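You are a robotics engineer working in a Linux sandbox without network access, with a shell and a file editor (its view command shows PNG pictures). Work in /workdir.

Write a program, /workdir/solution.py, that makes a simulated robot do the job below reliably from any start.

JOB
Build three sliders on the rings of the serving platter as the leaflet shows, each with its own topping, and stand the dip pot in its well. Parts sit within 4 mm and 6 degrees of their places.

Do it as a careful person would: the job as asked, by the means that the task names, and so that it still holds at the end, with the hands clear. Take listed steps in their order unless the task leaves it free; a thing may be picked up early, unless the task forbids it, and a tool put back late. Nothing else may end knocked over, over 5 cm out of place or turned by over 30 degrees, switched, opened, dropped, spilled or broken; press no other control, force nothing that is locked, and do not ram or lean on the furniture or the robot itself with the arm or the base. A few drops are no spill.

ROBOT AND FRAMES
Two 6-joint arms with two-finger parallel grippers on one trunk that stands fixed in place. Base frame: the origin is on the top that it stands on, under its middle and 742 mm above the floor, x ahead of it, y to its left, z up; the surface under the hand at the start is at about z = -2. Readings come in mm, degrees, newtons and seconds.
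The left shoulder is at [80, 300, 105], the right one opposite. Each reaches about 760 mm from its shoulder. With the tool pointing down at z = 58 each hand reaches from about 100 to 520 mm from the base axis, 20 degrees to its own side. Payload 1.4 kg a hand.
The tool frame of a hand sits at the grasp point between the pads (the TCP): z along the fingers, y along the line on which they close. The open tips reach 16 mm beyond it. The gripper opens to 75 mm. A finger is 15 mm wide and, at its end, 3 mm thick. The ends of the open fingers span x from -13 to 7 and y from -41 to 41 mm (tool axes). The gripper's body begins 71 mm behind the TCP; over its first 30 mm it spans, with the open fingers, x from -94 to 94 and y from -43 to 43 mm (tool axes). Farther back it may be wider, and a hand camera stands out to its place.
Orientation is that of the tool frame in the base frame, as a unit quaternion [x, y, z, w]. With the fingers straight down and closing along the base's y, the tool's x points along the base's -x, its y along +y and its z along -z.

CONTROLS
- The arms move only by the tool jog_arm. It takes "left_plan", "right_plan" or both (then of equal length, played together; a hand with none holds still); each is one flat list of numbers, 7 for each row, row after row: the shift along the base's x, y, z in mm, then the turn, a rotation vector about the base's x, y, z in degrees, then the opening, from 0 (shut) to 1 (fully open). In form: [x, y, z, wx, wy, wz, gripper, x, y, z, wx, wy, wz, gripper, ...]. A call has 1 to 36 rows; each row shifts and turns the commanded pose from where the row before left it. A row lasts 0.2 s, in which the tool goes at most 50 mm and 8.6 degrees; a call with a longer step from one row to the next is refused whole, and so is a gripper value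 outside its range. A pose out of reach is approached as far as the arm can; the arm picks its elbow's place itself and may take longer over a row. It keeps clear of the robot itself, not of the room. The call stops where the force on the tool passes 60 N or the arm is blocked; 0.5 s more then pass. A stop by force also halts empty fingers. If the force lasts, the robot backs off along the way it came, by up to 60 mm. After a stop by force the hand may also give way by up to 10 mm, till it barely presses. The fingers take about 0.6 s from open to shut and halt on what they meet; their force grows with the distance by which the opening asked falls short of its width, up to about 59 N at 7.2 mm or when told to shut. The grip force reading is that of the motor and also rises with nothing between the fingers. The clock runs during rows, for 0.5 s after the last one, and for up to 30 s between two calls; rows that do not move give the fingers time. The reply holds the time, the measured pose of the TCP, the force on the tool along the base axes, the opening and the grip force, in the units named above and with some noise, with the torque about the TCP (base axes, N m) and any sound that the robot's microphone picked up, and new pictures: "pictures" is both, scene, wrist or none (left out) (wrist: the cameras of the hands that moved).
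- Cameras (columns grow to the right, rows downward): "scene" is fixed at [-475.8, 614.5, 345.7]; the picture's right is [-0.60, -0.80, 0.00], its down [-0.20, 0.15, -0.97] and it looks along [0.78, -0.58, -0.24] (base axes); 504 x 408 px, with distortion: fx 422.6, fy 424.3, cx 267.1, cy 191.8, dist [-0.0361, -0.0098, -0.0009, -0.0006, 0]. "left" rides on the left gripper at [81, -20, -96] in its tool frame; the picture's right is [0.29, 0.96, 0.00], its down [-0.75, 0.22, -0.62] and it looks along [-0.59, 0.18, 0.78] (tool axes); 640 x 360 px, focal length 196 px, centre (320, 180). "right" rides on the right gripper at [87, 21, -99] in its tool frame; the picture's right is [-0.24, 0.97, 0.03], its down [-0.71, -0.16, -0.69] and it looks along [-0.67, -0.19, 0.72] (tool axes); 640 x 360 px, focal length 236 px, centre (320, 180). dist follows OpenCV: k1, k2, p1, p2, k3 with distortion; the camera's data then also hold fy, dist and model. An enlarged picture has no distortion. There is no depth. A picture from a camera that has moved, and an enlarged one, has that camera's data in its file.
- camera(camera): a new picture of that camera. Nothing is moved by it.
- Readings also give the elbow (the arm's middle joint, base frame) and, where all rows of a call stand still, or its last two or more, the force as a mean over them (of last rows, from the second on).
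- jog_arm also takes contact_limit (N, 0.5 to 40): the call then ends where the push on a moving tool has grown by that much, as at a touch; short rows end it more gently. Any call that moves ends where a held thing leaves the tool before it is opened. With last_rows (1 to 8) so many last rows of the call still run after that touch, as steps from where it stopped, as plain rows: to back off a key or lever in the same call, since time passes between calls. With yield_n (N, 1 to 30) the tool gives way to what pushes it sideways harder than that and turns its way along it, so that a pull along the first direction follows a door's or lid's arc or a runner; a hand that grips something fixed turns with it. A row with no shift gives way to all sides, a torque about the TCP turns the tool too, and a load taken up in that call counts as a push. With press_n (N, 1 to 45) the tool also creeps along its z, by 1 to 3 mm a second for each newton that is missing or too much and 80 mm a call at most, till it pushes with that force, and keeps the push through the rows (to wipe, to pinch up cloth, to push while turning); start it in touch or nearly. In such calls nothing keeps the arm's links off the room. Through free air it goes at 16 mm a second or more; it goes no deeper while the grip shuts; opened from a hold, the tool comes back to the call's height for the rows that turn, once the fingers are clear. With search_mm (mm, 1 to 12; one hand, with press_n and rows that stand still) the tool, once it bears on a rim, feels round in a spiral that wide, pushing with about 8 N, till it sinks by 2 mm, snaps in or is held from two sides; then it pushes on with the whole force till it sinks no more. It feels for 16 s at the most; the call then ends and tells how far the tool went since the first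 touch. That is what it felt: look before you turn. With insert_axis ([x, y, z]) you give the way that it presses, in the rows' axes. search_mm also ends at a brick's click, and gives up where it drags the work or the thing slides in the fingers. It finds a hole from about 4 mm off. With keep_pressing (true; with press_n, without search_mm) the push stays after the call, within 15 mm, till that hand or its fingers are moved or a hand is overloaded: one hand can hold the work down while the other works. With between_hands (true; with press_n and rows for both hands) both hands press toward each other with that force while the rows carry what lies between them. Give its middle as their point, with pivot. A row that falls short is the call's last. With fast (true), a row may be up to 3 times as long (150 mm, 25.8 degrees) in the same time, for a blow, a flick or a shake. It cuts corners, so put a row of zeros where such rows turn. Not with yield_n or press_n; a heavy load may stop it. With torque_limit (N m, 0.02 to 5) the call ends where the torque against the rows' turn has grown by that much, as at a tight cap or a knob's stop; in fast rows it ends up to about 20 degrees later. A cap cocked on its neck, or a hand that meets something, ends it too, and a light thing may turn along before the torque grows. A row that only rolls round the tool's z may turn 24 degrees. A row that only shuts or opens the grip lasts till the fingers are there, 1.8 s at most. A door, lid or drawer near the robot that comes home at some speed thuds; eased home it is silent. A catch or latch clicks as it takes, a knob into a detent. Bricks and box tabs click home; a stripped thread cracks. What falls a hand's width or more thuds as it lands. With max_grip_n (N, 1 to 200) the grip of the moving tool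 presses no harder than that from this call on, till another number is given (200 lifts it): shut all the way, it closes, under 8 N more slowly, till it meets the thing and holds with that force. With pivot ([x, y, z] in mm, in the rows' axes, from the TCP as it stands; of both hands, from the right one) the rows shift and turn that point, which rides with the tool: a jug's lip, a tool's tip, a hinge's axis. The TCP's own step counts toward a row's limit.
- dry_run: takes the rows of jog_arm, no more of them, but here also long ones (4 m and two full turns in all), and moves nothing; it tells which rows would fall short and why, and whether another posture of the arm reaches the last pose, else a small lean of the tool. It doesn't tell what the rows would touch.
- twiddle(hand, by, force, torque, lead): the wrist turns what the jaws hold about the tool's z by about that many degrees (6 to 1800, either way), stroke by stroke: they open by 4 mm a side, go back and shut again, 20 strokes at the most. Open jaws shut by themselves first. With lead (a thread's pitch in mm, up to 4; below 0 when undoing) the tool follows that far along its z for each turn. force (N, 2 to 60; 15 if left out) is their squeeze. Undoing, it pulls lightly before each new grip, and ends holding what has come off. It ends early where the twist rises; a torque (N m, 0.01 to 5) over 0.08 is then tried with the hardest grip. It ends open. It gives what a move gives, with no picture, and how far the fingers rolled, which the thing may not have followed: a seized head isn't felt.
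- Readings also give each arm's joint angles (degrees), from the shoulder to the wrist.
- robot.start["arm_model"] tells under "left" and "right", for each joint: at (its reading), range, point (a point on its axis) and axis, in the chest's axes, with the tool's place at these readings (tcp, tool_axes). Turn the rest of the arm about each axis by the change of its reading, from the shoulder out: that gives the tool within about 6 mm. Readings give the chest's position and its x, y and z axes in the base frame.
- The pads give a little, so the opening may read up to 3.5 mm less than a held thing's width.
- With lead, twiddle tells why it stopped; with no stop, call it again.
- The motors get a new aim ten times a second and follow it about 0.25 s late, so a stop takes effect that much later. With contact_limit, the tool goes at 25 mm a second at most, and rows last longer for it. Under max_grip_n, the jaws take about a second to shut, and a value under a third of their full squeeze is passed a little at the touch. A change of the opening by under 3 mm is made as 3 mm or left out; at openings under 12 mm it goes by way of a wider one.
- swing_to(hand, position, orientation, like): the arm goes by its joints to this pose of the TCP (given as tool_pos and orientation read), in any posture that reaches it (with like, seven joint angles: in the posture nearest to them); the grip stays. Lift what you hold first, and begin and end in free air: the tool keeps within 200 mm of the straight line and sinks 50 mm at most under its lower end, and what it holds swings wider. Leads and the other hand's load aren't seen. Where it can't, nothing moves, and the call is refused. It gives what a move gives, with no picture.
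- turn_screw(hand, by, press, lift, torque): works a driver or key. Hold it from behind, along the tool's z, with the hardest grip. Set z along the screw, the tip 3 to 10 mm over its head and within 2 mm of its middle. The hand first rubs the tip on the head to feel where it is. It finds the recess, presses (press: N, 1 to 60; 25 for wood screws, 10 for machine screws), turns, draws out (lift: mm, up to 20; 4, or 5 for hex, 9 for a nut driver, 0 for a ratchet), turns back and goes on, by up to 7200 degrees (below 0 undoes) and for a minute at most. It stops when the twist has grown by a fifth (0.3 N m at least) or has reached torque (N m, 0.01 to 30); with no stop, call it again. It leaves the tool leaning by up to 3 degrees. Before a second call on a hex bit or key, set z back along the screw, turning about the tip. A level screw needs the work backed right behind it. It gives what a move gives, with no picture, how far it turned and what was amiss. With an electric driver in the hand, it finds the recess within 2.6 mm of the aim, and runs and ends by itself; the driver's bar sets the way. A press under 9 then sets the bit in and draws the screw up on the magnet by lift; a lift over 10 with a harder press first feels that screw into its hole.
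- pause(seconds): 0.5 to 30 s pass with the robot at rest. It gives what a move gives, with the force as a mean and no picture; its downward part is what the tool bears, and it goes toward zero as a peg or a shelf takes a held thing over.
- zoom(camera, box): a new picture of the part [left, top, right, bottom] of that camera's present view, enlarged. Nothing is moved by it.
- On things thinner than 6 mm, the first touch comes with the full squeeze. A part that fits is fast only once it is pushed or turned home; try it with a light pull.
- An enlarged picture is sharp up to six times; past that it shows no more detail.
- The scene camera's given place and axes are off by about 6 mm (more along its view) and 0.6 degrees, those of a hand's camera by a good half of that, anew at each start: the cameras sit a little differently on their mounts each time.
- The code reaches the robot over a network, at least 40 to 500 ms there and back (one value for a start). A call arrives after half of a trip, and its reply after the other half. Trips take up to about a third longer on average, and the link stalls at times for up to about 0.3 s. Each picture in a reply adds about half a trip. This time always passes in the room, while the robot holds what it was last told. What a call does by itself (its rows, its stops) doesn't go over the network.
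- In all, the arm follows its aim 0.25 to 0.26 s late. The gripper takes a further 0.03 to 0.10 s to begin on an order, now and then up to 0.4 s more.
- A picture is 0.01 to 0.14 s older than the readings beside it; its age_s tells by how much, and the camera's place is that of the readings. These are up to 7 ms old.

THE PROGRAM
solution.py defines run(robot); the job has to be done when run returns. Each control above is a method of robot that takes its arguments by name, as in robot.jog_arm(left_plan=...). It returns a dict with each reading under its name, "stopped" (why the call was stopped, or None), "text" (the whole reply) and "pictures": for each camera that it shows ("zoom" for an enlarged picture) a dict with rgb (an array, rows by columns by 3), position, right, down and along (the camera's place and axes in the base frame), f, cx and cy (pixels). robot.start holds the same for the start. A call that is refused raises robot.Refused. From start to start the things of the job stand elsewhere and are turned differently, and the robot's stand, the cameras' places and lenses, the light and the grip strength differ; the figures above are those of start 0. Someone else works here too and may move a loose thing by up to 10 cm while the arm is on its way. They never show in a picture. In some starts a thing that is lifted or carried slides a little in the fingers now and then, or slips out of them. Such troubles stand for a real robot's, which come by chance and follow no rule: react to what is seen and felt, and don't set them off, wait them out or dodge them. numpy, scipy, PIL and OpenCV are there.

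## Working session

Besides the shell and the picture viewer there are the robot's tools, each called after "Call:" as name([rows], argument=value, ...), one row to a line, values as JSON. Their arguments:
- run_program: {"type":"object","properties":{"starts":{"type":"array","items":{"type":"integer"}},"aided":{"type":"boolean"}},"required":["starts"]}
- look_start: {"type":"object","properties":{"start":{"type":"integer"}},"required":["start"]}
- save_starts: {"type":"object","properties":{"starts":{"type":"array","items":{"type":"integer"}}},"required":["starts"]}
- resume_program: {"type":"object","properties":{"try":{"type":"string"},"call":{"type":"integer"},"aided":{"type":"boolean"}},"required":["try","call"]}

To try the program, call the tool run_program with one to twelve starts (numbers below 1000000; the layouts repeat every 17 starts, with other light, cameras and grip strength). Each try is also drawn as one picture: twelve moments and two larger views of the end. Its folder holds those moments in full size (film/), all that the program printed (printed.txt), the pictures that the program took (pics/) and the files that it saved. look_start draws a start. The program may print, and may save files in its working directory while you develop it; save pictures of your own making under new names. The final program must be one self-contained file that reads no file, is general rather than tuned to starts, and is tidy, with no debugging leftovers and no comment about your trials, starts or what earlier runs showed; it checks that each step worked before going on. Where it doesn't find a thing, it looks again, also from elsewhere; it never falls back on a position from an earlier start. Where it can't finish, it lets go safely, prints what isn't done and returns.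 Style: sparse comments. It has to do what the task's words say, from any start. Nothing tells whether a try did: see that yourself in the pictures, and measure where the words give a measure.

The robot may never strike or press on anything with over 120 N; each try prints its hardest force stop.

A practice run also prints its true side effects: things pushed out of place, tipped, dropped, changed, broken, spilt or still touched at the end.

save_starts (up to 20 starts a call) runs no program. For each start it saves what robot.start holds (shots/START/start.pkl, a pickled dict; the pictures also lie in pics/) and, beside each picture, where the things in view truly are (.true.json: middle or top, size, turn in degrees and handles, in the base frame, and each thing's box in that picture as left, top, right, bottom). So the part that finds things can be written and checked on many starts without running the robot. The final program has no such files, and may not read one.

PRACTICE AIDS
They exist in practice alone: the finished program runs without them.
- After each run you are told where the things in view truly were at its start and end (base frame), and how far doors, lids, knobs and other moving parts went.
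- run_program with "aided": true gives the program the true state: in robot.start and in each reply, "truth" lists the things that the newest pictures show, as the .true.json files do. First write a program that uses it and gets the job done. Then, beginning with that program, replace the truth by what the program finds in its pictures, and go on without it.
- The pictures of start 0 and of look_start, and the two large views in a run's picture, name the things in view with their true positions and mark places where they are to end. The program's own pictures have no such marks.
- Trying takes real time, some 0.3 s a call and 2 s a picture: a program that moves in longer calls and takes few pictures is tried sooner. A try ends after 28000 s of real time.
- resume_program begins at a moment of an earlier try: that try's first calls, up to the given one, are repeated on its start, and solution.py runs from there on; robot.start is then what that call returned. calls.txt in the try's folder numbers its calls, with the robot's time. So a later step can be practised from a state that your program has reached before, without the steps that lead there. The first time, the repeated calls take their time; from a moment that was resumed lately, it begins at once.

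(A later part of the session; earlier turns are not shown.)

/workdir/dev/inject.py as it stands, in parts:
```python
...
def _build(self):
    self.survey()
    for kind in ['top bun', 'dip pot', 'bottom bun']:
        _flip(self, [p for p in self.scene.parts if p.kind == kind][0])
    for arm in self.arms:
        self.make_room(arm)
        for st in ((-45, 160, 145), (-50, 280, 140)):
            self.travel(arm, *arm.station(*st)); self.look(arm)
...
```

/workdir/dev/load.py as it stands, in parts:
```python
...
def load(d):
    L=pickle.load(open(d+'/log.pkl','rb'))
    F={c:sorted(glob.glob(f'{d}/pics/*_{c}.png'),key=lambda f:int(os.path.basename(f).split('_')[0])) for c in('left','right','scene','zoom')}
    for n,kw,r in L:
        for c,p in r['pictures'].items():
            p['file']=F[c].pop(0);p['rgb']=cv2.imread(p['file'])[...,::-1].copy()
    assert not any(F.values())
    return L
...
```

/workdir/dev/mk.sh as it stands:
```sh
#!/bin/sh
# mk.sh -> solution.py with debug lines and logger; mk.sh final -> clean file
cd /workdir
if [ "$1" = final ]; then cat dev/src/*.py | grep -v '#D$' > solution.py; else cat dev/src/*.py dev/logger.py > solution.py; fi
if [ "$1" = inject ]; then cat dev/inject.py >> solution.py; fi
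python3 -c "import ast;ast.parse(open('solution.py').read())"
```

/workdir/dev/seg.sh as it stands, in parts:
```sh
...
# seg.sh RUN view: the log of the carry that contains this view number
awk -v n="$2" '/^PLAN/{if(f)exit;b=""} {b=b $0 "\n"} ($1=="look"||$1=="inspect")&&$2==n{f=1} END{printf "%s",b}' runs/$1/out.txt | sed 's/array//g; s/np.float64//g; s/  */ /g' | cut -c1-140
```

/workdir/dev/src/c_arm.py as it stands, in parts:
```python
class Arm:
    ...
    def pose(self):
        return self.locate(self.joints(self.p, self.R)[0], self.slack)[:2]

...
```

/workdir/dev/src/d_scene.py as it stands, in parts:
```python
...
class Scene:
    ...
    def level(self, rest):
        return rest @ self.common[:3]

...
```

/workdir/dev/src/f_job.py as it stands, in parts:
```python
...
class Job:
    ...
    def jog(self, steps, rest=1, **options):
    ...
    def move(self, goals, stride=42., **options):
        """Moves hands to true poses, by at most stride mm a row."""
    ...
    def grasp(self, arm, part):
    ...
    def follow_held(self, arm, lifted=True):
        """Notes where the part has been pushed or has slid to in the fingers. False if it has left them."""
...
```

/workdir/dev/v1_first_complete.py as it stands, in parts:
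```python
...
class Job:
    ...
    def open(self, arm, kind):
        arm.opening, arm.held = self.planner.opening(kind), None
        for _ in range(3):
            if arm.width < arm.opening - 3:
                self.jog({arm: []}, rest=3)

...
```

View /workdir/dev/m1.png

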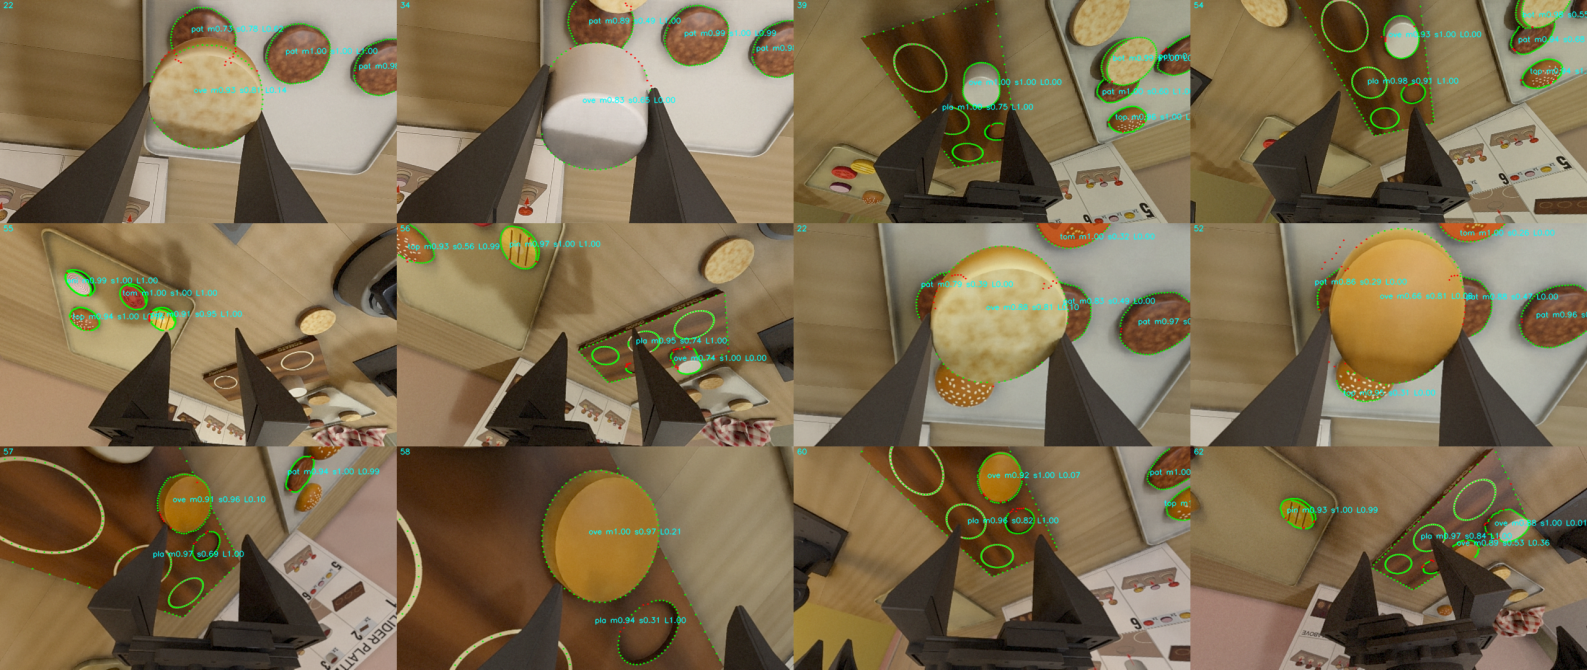

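```bash
cd /workdir && python3 - <<'E'
import sys;sys.path.insert(0,'/workdir/dev');from ed import sub
sub('f','''        self.grasp(taker, part)
        giver.opening, giver.held = 75., None
        self.jog({giver: []}, rest=5)
        p, R = giver.pose()
        self.move({giver: (p + 55 * level[:, 2], R)}, 15.)
''','''        self.grasp(taker, part)
        self.follow_held(taker)  #D
        giver.opening, giver.held = 75., None
        self.jog({giver: [], taker: []}, rest=5)
        self.follow_held(taker)  #D
        p, R = giver.pose()
        self.move({giver: (p + 55 * level[:, 2], R)}, 15.)
        self.follow_held(taker)
''')
E
python3 - <<'E'
import pickle,numpy as np
np.set_printoptions(precision=1,suppress=True,linewidth=200)
L=pickle.load(open('/workdir/runs/039_start363/log.pkl','rb'));SN={s['n']:s for s in pickle.load(open('/workdir/runs/039_start363/snap.pkl','rb'))}
for a in(21,51):
  for i in range(SN[a]['call']-2,SN[a+1]['call']+1):
    n,kw,r=L[i]
    if 'time' in r and 'left_grip_width' in r:print(i,n,[k for k in kw],r['time'],r['left_grip_width'],r['left_gripper_force'],'|',r['right_grip_width'],r['right_gripper_force'],r['left_tool_pos'],r['right_tool_pos'])
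E
sed -i "s/\['top bun', 'dip pot', 'bottom bun'\]/['top bun', 'bottom bun', 'tomato', 'onion']/" dev/inject.py; sh dev/mk.sh inject
```

```text
44 jog_arm ['left_plan'] 72.1 75.0 0.1 | 46.9 1.7 [286.7, 3.9, 204.7] [283.2, -19.8, 214.1]
46 jog_arm ['left_plan', 'max_grip_n'] 74.8 54.5 3.6 | 47.4 3.6 [287.2, 3.8, 205.8] [283.5, -19.8, 214.2]
47 jog_arm ['left_plan', 'max_grip_n'] 76.2 54.5 2.7 | 47.4 3.2 [287.2, 3.8, 205.8] [283.5, -19.8, 214.2]
48 jog_arm ['right_plan'] 77.9 50.1 0.9 | 75.0 0.1 [288.2, 3.8, 207.2] [284.0, -19.8, 214.8]
49 jog_arm ['right_plan'] 79.9 49.2 0.7 | 75.0 0.1 [288.5, 3.9, 207.1] [285.9, -73.8, 216.6]
50 jog_arm ['right_plan'] 84.1 49.2 1.1 | 75.0 0.1 [288.5, 3.9, 207.1] [299.0, -300.8, 138.9]
51 jog_arm ['left_plan'] 89.6 49.2 1.0 | 75.0 0.2 [303.5, 299.2, 138.8] [299.1, -300.9, 138.9]
52 jog_arm ['right_plan'] 91.8 49.2 1.1 | 75.0 0.1 [303.3, 300.1, 138.7] [204.7, -399.0, 144.9]
132 jog_arm ['left_plan'] 202.4 75.0 0.0 | 49.2 1.1 [287.8, 1.4, 208.5] [283.5, -20.3, 213.5]
134 jog_arm ['left_plan', 'max_grip_n'] 205.8 55.0 5.5 | 49.0 5.4 [287.8, 1.9, 208.0] [284.2, -19.9, 214.0]
135 jog_arm ['left_plan', 'max_grip_n'] 207.2 54.5 2.8 | 48.5 3.2 [287.8, 1.9, 208.0] [284.1, -19.9, 214.0]
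136 jog_arm ['right_plan'] 208.9 47.6 1.5 | 74.8 0.4 [287.9, 1.7, 208.3] [283.9, -20.0, 214.1]
137 jog_arm ['right_plan'] 210.9 47.6 1.7 | 74.5 0.2 [288.7, 1.7, 209.2] [286.7, -73.3, 215.4]
138 jog_arm ['right_plan'] 215.1 47.6 1.5 | 74.5 0.1 [288.7, 1.7, 209.2] [298.3, -300.7, 140.0]
139 jog_arm ['left_plan'] 220.9 47.6 2.1 | 74.5 0.1 [303.6, 298.3, 139.5] [298.4, -300.8, 140.0]
140 jog_arm ['right_plan'] 223.0 47.6 1.3 | 74.5 0.1 [303.4, 298.3, 139.5] [204.4, -400.1, 145.4]
```

Call:
run_program(starts=[363], aided=true)

```text
start 363: the program ran to its end; ended at 322 s after 224 calls; force stops 0; side effects: sb heel1 broken; picture: runs/040_start363/film.png
truly, at the start (base frame, mm): serving platter middle [242.0, 42.0, 5.0], turned -8.0 degrees; bottom bun middle [249.0, 431.0, 8.0], turned 130.0 degrees; fried patty middle [361.0, 443.0, 7.0], turned -88.0 degrees; tomato slice middle [284.0, 350.0, 5.0], turned -59.0 degrees; sesame top bun middle [448.0, 296.0, 14.0], turned 179.0 degrees; bottom bun middle [307.0, -324.0, 8.0], turned 99.0 degrees; fried patty middle [365.0, 361.0, 7.0], turned -38.0 degrees; onion slice middle [307.0, -398.0, 5.0], turned -47.0 degrees; sesame top bun middle [410.0, -330.0, 14.0], turned -55.0 degrees; bottom bun middle [255.0, 278.0, 8.0], turned -147.0 degrees; fried patty middle [368.0, 278.0, 7.0], turned 12.0 degrees; pineapple slice middle [328.0, -235.0, 6.0], turned 3.0 degrees; sesame top bun middle [402.0, -419.0, 14.0], turned 159.0 degrees; dip pot middle [422.0, -256.0, 18.0], turned 32.0 degrees; cream tray middle [405.0, -328.0, 2.0], turned -97.0 degrees; white tray middle [350.0, 360.0, 2.0], turned -88.0 degrees
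truly, at the end (base frame, mm): serving platter middle [239.0, 45.0, 5.0], turned -8.0 degrees; bottom bun middle [249.0, 431.0, 8.0], turned 130.0 degrees; fried patty middle [361.0, 443.0, 7.0], turned -88.0 degrees; tomato slice middle [293.0, -301.0, 5.0], turned -10.0 degrees; sesame top bun middle [448.0, 296.0, 14.0], turned 179.0 degrees; bottom bun middle [220.0, 85.0, 22.0], turned -57.0 degrees; fried patty middle [365.0, 361.0, 7.0], turned -38.0 degrees; onion slice middle [353.0, 79.0, 19.0], turned 91.0 degrees; sesame top bun middle [139.0, 103.0, 28.0], turned 8.0 degrees; bottom bun middle [255.0, 278.0, 8.0], turned -147.0 degrees; fried patty middle [368.0, 278.0, 7.0], turned 12.0 degrees; pineapple slice middle [328.0, -235.0, 6.0], turned 3.0 degrees; sesame top bun middle [402.0, -419.0, 14.0], turned 159.0 degrees; dip pot middle [422.0, -256.0, 18.0], turned 32.0 degrees; white tray middle [350.0, 360.0, 2.0], turned -88.0 degrees; cream tray middle [405.0, -328.0, 2.0], turned -97.0 degrees
The platter is complete.
```

```bash
cd /workdir && for d in runs/040*; do grep -A9 "width overt" $d/out.txt | grep -v travel | tr -s ' ' | cut -c1-150; done; grep offered runs/040*/out.txt | awk 'NR%5==0' | sed 's/np.float64//g; s/array//g' | tr -d '()' | tr -s ' '
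```

```text
 width overturned top bun -1.4
 held [-2.5 -0.5 29.4] raw [ 3.2 0.2 -1.2] along 2.4 [-0.4 12.9 -0.1] 56.1
 slid
 held [-0.2 -0.5 29.3] raw [1.5 1.5 7. ] along 6.9 [ 0. -0. -0.] 45.3
 slid
 held [ 6.7 -0.5 29. ] raw [0.7 0.4 1.2] along 1.6 [ 0. -0. -0.] 45.3
 held part not seen 45.3
 held [ 6.7 -0.5 29.8] raw [0. 0. 0.] along 0.0 [0. 0. 0.] 45.3
 handed True
--
 width overturned bottom bun -6.3
 held part not seen 51.3
 held [-4.7 -0.5 18.1] raw [0. 0. 0.] along 0.0 [0. 0. 0.] 51.3
 held [-4.7 -0.5 18.1] raw [ 0.7 2.9 10.9] along 9.6 [-0. 0. -0.] 46.2
 slid
 held part not seen 46.0
 held [ 4.9 -0.5 17.9] raw [0. 0. 0.] along 0.0 [0. 0. 0.] 46.0
 held [ 4.9 -0.5 17.9] raw [ 8.2 -5.2 -11.7] along -0.0 [ 0. -0. -0.] 46.0
 handed True
--
 width overturned tomato -0.9
 held [ 0. 0.5 17.9] raw [-2. -0.1 2. ] along -0.5 [10.1 10.1 -0.1] 50.1
 slid
 held part not seen 39.1
 held [-0.5 0.5 17.9] raw [0. 0. 0.] along 0.0 [0. 0. 0.] 39.1
 held part not seen 39.3
 held [-0.5 0.5 17.9] raw [0. 0. 0.] along 0.0 [0. 0. 0.] 39.3
 held [-0.5 0.5 17.9] raw [14.1 3.5 -4.5] along 14.9 [ 0. -0. -0.] 39.3
 slid
--
 width overturned onion -0.3
 held [-6.4 -0.5 17.9] raw [-0.2 0.7 0.1] along -0.1 [-0. 0. -0.] 48.8
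 held [-6.5 -0.5 18.1] raw [ 0.4 -0.1 -0.4] along 0.1 [-0.1 0. -0. ] 48.8
 held [-6.4 -0.5 17.6] raw [ 0.1 -0. -0.3] along -0.1 [-0.1 -0. -0. ] 48.8
 held [-6.4 -0.5 17.4] raw [ 0.2 0. -0.1] along 0.1 [-0.1 -0. -0. ] 48.8
 handed True
 look 83 ['pin', 'pla'] absent [] [0.3 0.2 0.3] 0.9895
 held [-6.3 -0.5 17.4] raw [-0.5 0.1 0.6] along 0.0 [-0.1 -0. -0. ] 48.8
 offered 21 [1.2 1.6 0.5] 0.85, 1.0, [-0.6, 1.4, -0.1], [-3.8, -0.4, 29.5], [ 0.7, -0.1, -57.3]
 offered 42 [-0.3 0.9 -0.1] 0.89, 1.0, [ 0.3, 0.3, -0.6], [-1.3, -0.8, 18. ], [ -0.5, 0.5, -57.3]
 offered 63 [-1.8 -0.2 0.4] 0.89, 1.0, [0. , 0.1, 0.1], [ 0. , 0.2, 18.3], [ -0.4, -0.2, -57.3]
 offered 78 [ 3.8 0.8 -0.8] 1.0, 1.0, [-0.6, 1.6, -1.3], [-6.6, 0.5, 17.9], [ 0.8, 0.6, -57.3]
```

```bash
cd /workdir && python3 - <<'E'
import pickle,numpy as np
np.set_printoptions(precision=1,suppress=True,linewidth=200)
d='/workdir/runs/040_start363/'
L=pickle.load(open(d+'log.pkl','rb'));SN={s['n']:s for s in pickle.load(open(d+'snap.pkl','rb'))}
for a,nm in((21,'sesame'),(42,'bottom'),(63,'tomato'),(78,'onion')):
  for i in range(SN[a]['call']-1,SN[a+3]['call']+1):
    n,kw,r=L[i]
    if 'left_grip_width' in r:print(i,n,r['time'],r['left_grip_width'],r['left_gripper_force'],'|',r['right_grip_width'],r['right_gripper_force'])
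    else:print('     ',[(t['centre'],t['tilt'],t['yaw'],t['size']) for t in r['truth'] if nm in t['name'] and t['centre'][2]>100])
last=None
for i,(n,kw,r) in enumerate(L):
    P=[t['centre'] for t in r.get('truth',[]) if t['name'].startswith('serv')]
    if P and r['pictures'] and P!=last:print(i,P,[n for n,s in SN.items() if s['call']==i]);last=P
E
tail -32 runs/040_start363/out.txt | cut -c1-130 | head -22
```

```text
43 jog_arm 73.1 74.8 0.1 | 48.1 1.6
      [([277.0, -16.0, 217.0], 90, 0.0, [58.0, 58.0, 28.0])]
45 jog_arm 75.8 56.1 1.4 | 48.3 1.5
46 jog_arm 77.2 56.1 2.4 | 48.3 1.9
      [([277.0, -15.0, 217.0], 90, 1.0, [58.0, 58.0, 28.0])]
48 jog_arm 79.6 45.3 2.9 | 75.0 0.0
      [([278.0, -17.0, 207.0], 93, 0.0, [58.0, 58.0, 28.0])]
50 jog_arm 81.7 45.3 3.2 | 75.0 0.1
      [([278.0, -17.0, 207.0], 90, 1.0, [58.0, 58.0, 28.0])]
95 jog_arm 144.4 75.0 0.0 | 45.3 2.9
      [([278.0, -8.0, 217.0], 90, 178.0, [58.0, 58.0, 16.0])]
97 jog_arm 147.9 53.1 9.9 | 43.5 11.1
98 jog_arm 149.8 51.3 7.6 | 41.6 9.5
      [([279.0, -8.0, 217.0], 90, 179.0, [58.0, 58.0, 16.0])]
100 jog_arm 151.7 46.2 2.4 | 75.0 0.5
      [([280.0, -5.0, 204.0], 88, 166.0, [58.0, 58.0, 16.0])]
102 jog_arm 153.8 46.0 2.0 | 75.0 0.0
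      [([280.0, -6.0, 204.0], 78, 140.0, [58.0, 58.0, 16.0])]
149 jog_arm 215.0 43.2 1.4 | 75.0 0.0
      [([278.0, 6.0, 222.0], 91, 3.0, [52.0, 50.0, 10.0])]
151 jog_arm 218.1 43.5 2.4 | 50.4 2.1
152 jog_arm 219.5 43.5 2.3 | 50.1 1.8
      [([279.0, 6.0, 222.0], 91, 3.0, [52.0, 50.0, 10.0])]
154 jog_arm 221.9 75.0 0.0 | 39.1 2.0
      [([279.0, 7.0, 210.0], 91, 5.0, [52.0, 50.0, 10.0])]
156 jog_arm 224.0 75.0 0.1 | 39.3 2.1
      [([279.0, 7.0, 210.0], 91, 5.0, [52.0, 50.0, 10.0])]
190 jog_arm 272.3 75.0 0.0 | 49.5 7.4
      [([279.0, -6.0, 217.0], 90, 0.0, [50.0, 48.0, 10.0])]
192 jog_arm 275.6 48.8 3.7 | 49.5 6.9
193 jog_arm 277.0 48.8 3.1 | 49.5 6.5
      [([279.0, -6.0, 217.0], 90, 0.0, [50.0, 48.0, 10.0])]
195 jog_arm 278.9 48.8 2.9 | 75.0 0.1
      [([279.0, -6.0, 217.0], 89, 0.0, [50.0, 48.0, 10.0])]
197 jog_arm 281.3 48.8 2.5 | 75.0 0.1
      [([279.0, -6.0, 217.0], 89, 0.0, [50.0, 48.0, 10.0])]
0 [[242.0, 42.0, 5.0]] []
67 [[239.0, 45.0, 5.0]] [30]
   offered 75 [ 0.5  1.2 -0.5] (np.float64(0.9), np.float64(1.0), array([ 1.9,  1.6, -0.5]), array([-0.4,  0.4, 36.5]), array([ -3
   offered 76 [-3.4 -3.9  0.6] (np.float64(1.0), np.float64(1.0), array([-8.6,  1.1,  5.9]), array([-7. ,  5.5, 29.7]), array([ -9
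   offered 77 [-1.7  1.3  1.5] (np.float64(0.99), np.float64(1.0), array([ 1.7, -3.1, -0.9]), array([ 1.5, -4.4, 16.2]), array([  
   offered 78 [ 3.8  0.8 -0.8] (np.float64(1.0), np.float64(1.0), array([-0.6,  1.6, -1.3]), array([-6.6,  0.5, 17.9]), array([  0
   width overturned onion -0.3
   held [-6.4 -0.5 17.9] raw [-0.2  0.7  0.1] along -0.1 [-0.  0. -0.] 48.8
   held [-6.5 -0.5 18.1] raw [ 0.4 -0.1 -0.4] along 0.1 [-0.1  0.  -0. ] 48.8
   held [-6.4 -0.5 17.6] raw [ 0.1 -0.  -0.3] along -0.1 [-0.1 -0.  -0. ] 48.8
      travel [ 207.4 -403.2  145. ] [ 3.1 -1.4 -0.5] 75.0
   held [-6.4 -0.5 17.4] raw [ 0.2  0.  -0.1] along 0.1 [-0.1 -0.  -0. ] 48.8
   handed True
      travel [364.4  73.8  53. ] [-3.3  1.9  1.7] 48.8
   look 83 ['pin', 'pla'] absent [] [0.3 0.2 0.3] 0.9895
   held [-6.3 -0.5 17.4] raw [-0.5  0.1  0.6] along 0.0 [-0.1 -0.  -0. ] 48.8
   look 85 ['pin', 'pla'] absent [] [0.4 0.2 0.2] 0.9888
   held [-6.4 -0.5 17.4] raw [-0. -0.  0.] along -0.0 [-0.1 -0.  -0. ] 48.8
      settle [ 1.7 -0.5 10.2]
      settle [0.3 0.3 5.4]
      settle [-0.7 -0.   1. ]
   look 87 ['pin', 'pla'] absent [] [ 0.3 -0.3 -0.4] 0.9871
   inspect 88 overturned onion True [-6.2  5.2  0.1] [ 0.3 -0.3 -0.4]
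      travel [173.1 186.9 145. ] [ 1.4 -0.5  3.4] 60.7
```

```bash
cd /workdir && cat > dev/probe_pass.py <<'E'
import numpy as np
def run(robot):
    D = 57.4; out = open('out.txt', 'w')
    def jog(l=None, r=None, **kw):
        plans = {k: [v for w in ws for v in [0] * 6 + [w / 75]] for k, ws in (('left_plan', l), ('right_plan', r)) if ws}
        x = robot.jog_arm(**plans, **kw)
        print('(%.1f %.1fN|%.1f %.1fN%s)' % (x['left_grip_width'], x['left_gripper_force'], x['right_grip_width'], x['right_gripper_force'], '!' * bool(x['stopped'])), end=' ', file=out)
    def see():
        T = robot.camera(camera='left')['truth']
        print([(t['centre'], t['tilt']) for t in T if 'centre' in t and 'bun' in t['name'] and t['centre'][2] > 150], file=out, flush=True)
    see()
    for loose, slow in ((3, 0), (3, 1), (2, 0), (2, 1), (4, 0), (4, 1)):
        print('PASS', loose, slow, end=' ', file=out)
        jog(r=[D - loose - 3.5] * 2 + [D - loose] * 2)
        jog(l=[0] * 2, max_grip_n=1.5)
        jog(r=[D - loose + 3] * 3 * slow + [70] * 3)
        see()
        print('   back', end=' ', file=out)
        jog(l=[D - loose - 3.5] * 2 + [D - loose] * 2)
        jog(r=[0] * 2, max_grip_n=1.5)
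        jog(l=[D - loose + 3] * 3 * slow + [70] * 3)
        see()
E
cp dev/probe_pass.py solution.py; sed -n 94,98p runs/040_start363/calls.txt
```

```text
94 143.4 s zoom
95 144.4 s jog_arm
96 144.4 s zoom
97 147.9 s jog_arm
98 149.8 s jog_arm
```

Call:
resume_program(try="040_start363", call=96, aided=true)

```text
start 363: the program ran to its end; ended at 212 s after 49 calls; force stops 0; side effects: sb heel1 is still touched; picture: runs/041_start363/film.png
truly, at the start (base frame, mm): serving platter middle [242.0, 42.0, 5.0], turned -8.0 degrees; bottom bun middle [249.0, 431.0, 8.0], turned 130.0 degrees; fried patty middle [361.0, 443.0, 7.0], turned -88.0 degrees; tomato slice middle [284.0, 350.0, 5.0], turned -59.0 degrees; sesame top bun middle [448.0, 296.0, 14.0], turned 179.0 degrees; bottom bun middle [307.0, -324.0, 8.0], turned 99.0 degrees; fried patty middle [365.0, 361.0, 7.0], turned -38.0 degrees; onion slice middle [307.0, -398.0, 5.0], turned -47.0 degrees; sesame top bun middle [410.0, -330.0, 14.0], turned -55.0 degrees; bottom bun middle [255.0, 278.0, 8.0], turned -147.0 degrees; fried patty middle [368.0, 278.0, 7.0], turned 12.0 degrees; pineapple slice middle [328.0, -235.0, 6.0], turned 3.0 degrees; sesame top bun middle [402.0, -419.0, 14.0], turned 159.0 degrees; dip pot middle [422.0, -256.0, 18.0], turned 32.0 degrees; cream tray middle [405.0, -328.0, 2.0], turned -97.0 degrees; white tray middle [350.0, 360.0, 2.0], turned -88.0 degrees
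truly, at the end (base frame, mm): serving platter middle [239.0, 45.0, 5.0], turned -8.0 degrees; bottom bun middle [249.0, 431.0, 8.0], turned 130.0 degrees; fried patty middle [361.0, 443.0, 7.0], turned -88.0 degrees; tomato slice middle [284.0, 350.0, 5.0], turned -59.0 degrees; sesame top bun middle [448.0, 296.0, 14.0], turned 179.0 degrees; bottom bun middle [280.0, -4.0, 216.0], turned 176.0 degrees; fried patty middle [365.0, 361.0, 7.0], turned -38.0 degrees; onion slice middle [307.0, -398.0, 5.0], turned -47.0 degrees; sesame top bun middle [139.0, 103.0, 28.0], turned 8.0 degrees; bottom bun middle [255.0, 278.0, 8.0], turned -147.0 degrees; fried patty middle [368.0, 278.0, 7.0], turned 12.0 degrees; pineapple slice middle [328.0, -235.0, 6.0], turned 3.0 degrees; sesame top bun middle [402.0, -419.0, 14.0], turned 159.0 degrees; dip pot middle [422.0, -256.0, 18.0], turned 32.0 degrees; slider platter leaflet middle [629.0, 55.0, 129.0], turned -89.0 degrees; cream tray middle [405.0, -328.0, 2.0], turned -97.0 degrees
```

```bash
cd /workdir && cat $(ls -d runs/041*)/out.txt
```

```text
[([278.0, -8.0, 217.0], 90)]
PASS 3 0 (75.0 0.1N|53.8 11.0N) (54.5 2.6N|54.7 2.5N) (48.8 1.5N|69.7 0.5N) [([279.0, -8.0, 209.0], 89)]
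   back (54.1 0.0N|69.7 0.4N) (54.5 3.2N|54.5 3.6N) (69.5 0.0N|48.8 2.4N) [([279.0, -7.0, 217.0], 89)]
PASS 3 1 (69.5 0.0N|52.7 2.0N) (50.1 0.2N|53.6 5.8N) (46.9 2.0N|70.2 0.1N) [([279.0, -7.0, 216.0], 89)]
   back (54.3 0.8N|70.2 0.2N) (54.5 0.9N|55.4 1.7N) (70.4 0.1N|47.6 2.0N) [([280.0, -7.0, 216.0], 89)]
PASS 2 0 (70.4 0.1N|55.2 0.3N) (54.5 1.2N|55.4 1.6N) (49.0 1.0N|69.5 0.2N) [([280.0, -7.0, 210.0], 89)]
   back (55.2 0.5N|69.5 0.4N) (55.4 2.1N|53.8 1.5N) (70.4 0.0N|48.5 1.3N) [([281.0, -6.0, 216.0], 89)]
PASS 2 1 (70.4 0.0N|55.9 0.4N) (51.8 0.9N|55.9 0.1N) (47.4 2.5N|69.7 0.1N) [([280.0, -6.0, 214.0], 89)]
   back (55.4 0.3N|69.7 0.1N) (55.7 1.6N|54.3 1.1N) (69.7 0.0N|54.5 1.8N) [([280.0, -6.0, 216.0], 89)]
PASS 4 0 (69.7 0.2N|54.5 2.0N) (55.2 2.3N|54.5 2.6N) (47.4 11.5N|70.6 0.0N) [([280.0, -5.0, 209.0], 89)]
   back (53.4 0.0N|70.6 0.1N) (54.1 3.7N|53.6 4.4N) (70.2 0.0N|47.8 1.3N) [([281.0, -5.0, 216.0], 89)]
PASS 4 1 (70.2 0.2N|51.8 2.7N) (55.7 2.8N|51.8 3.6N) (49.0 0.8N|69.7 0.1N) [([281.0, -5.0, 215.0], 89)]
   back (53.1 0.8N|69.7 0.2N) (53.4 2.0N|54.5 2.0N) (70.4 0.0N|48.3 2.4N) [([280.0, -4.0, 216.0], 89)]
```

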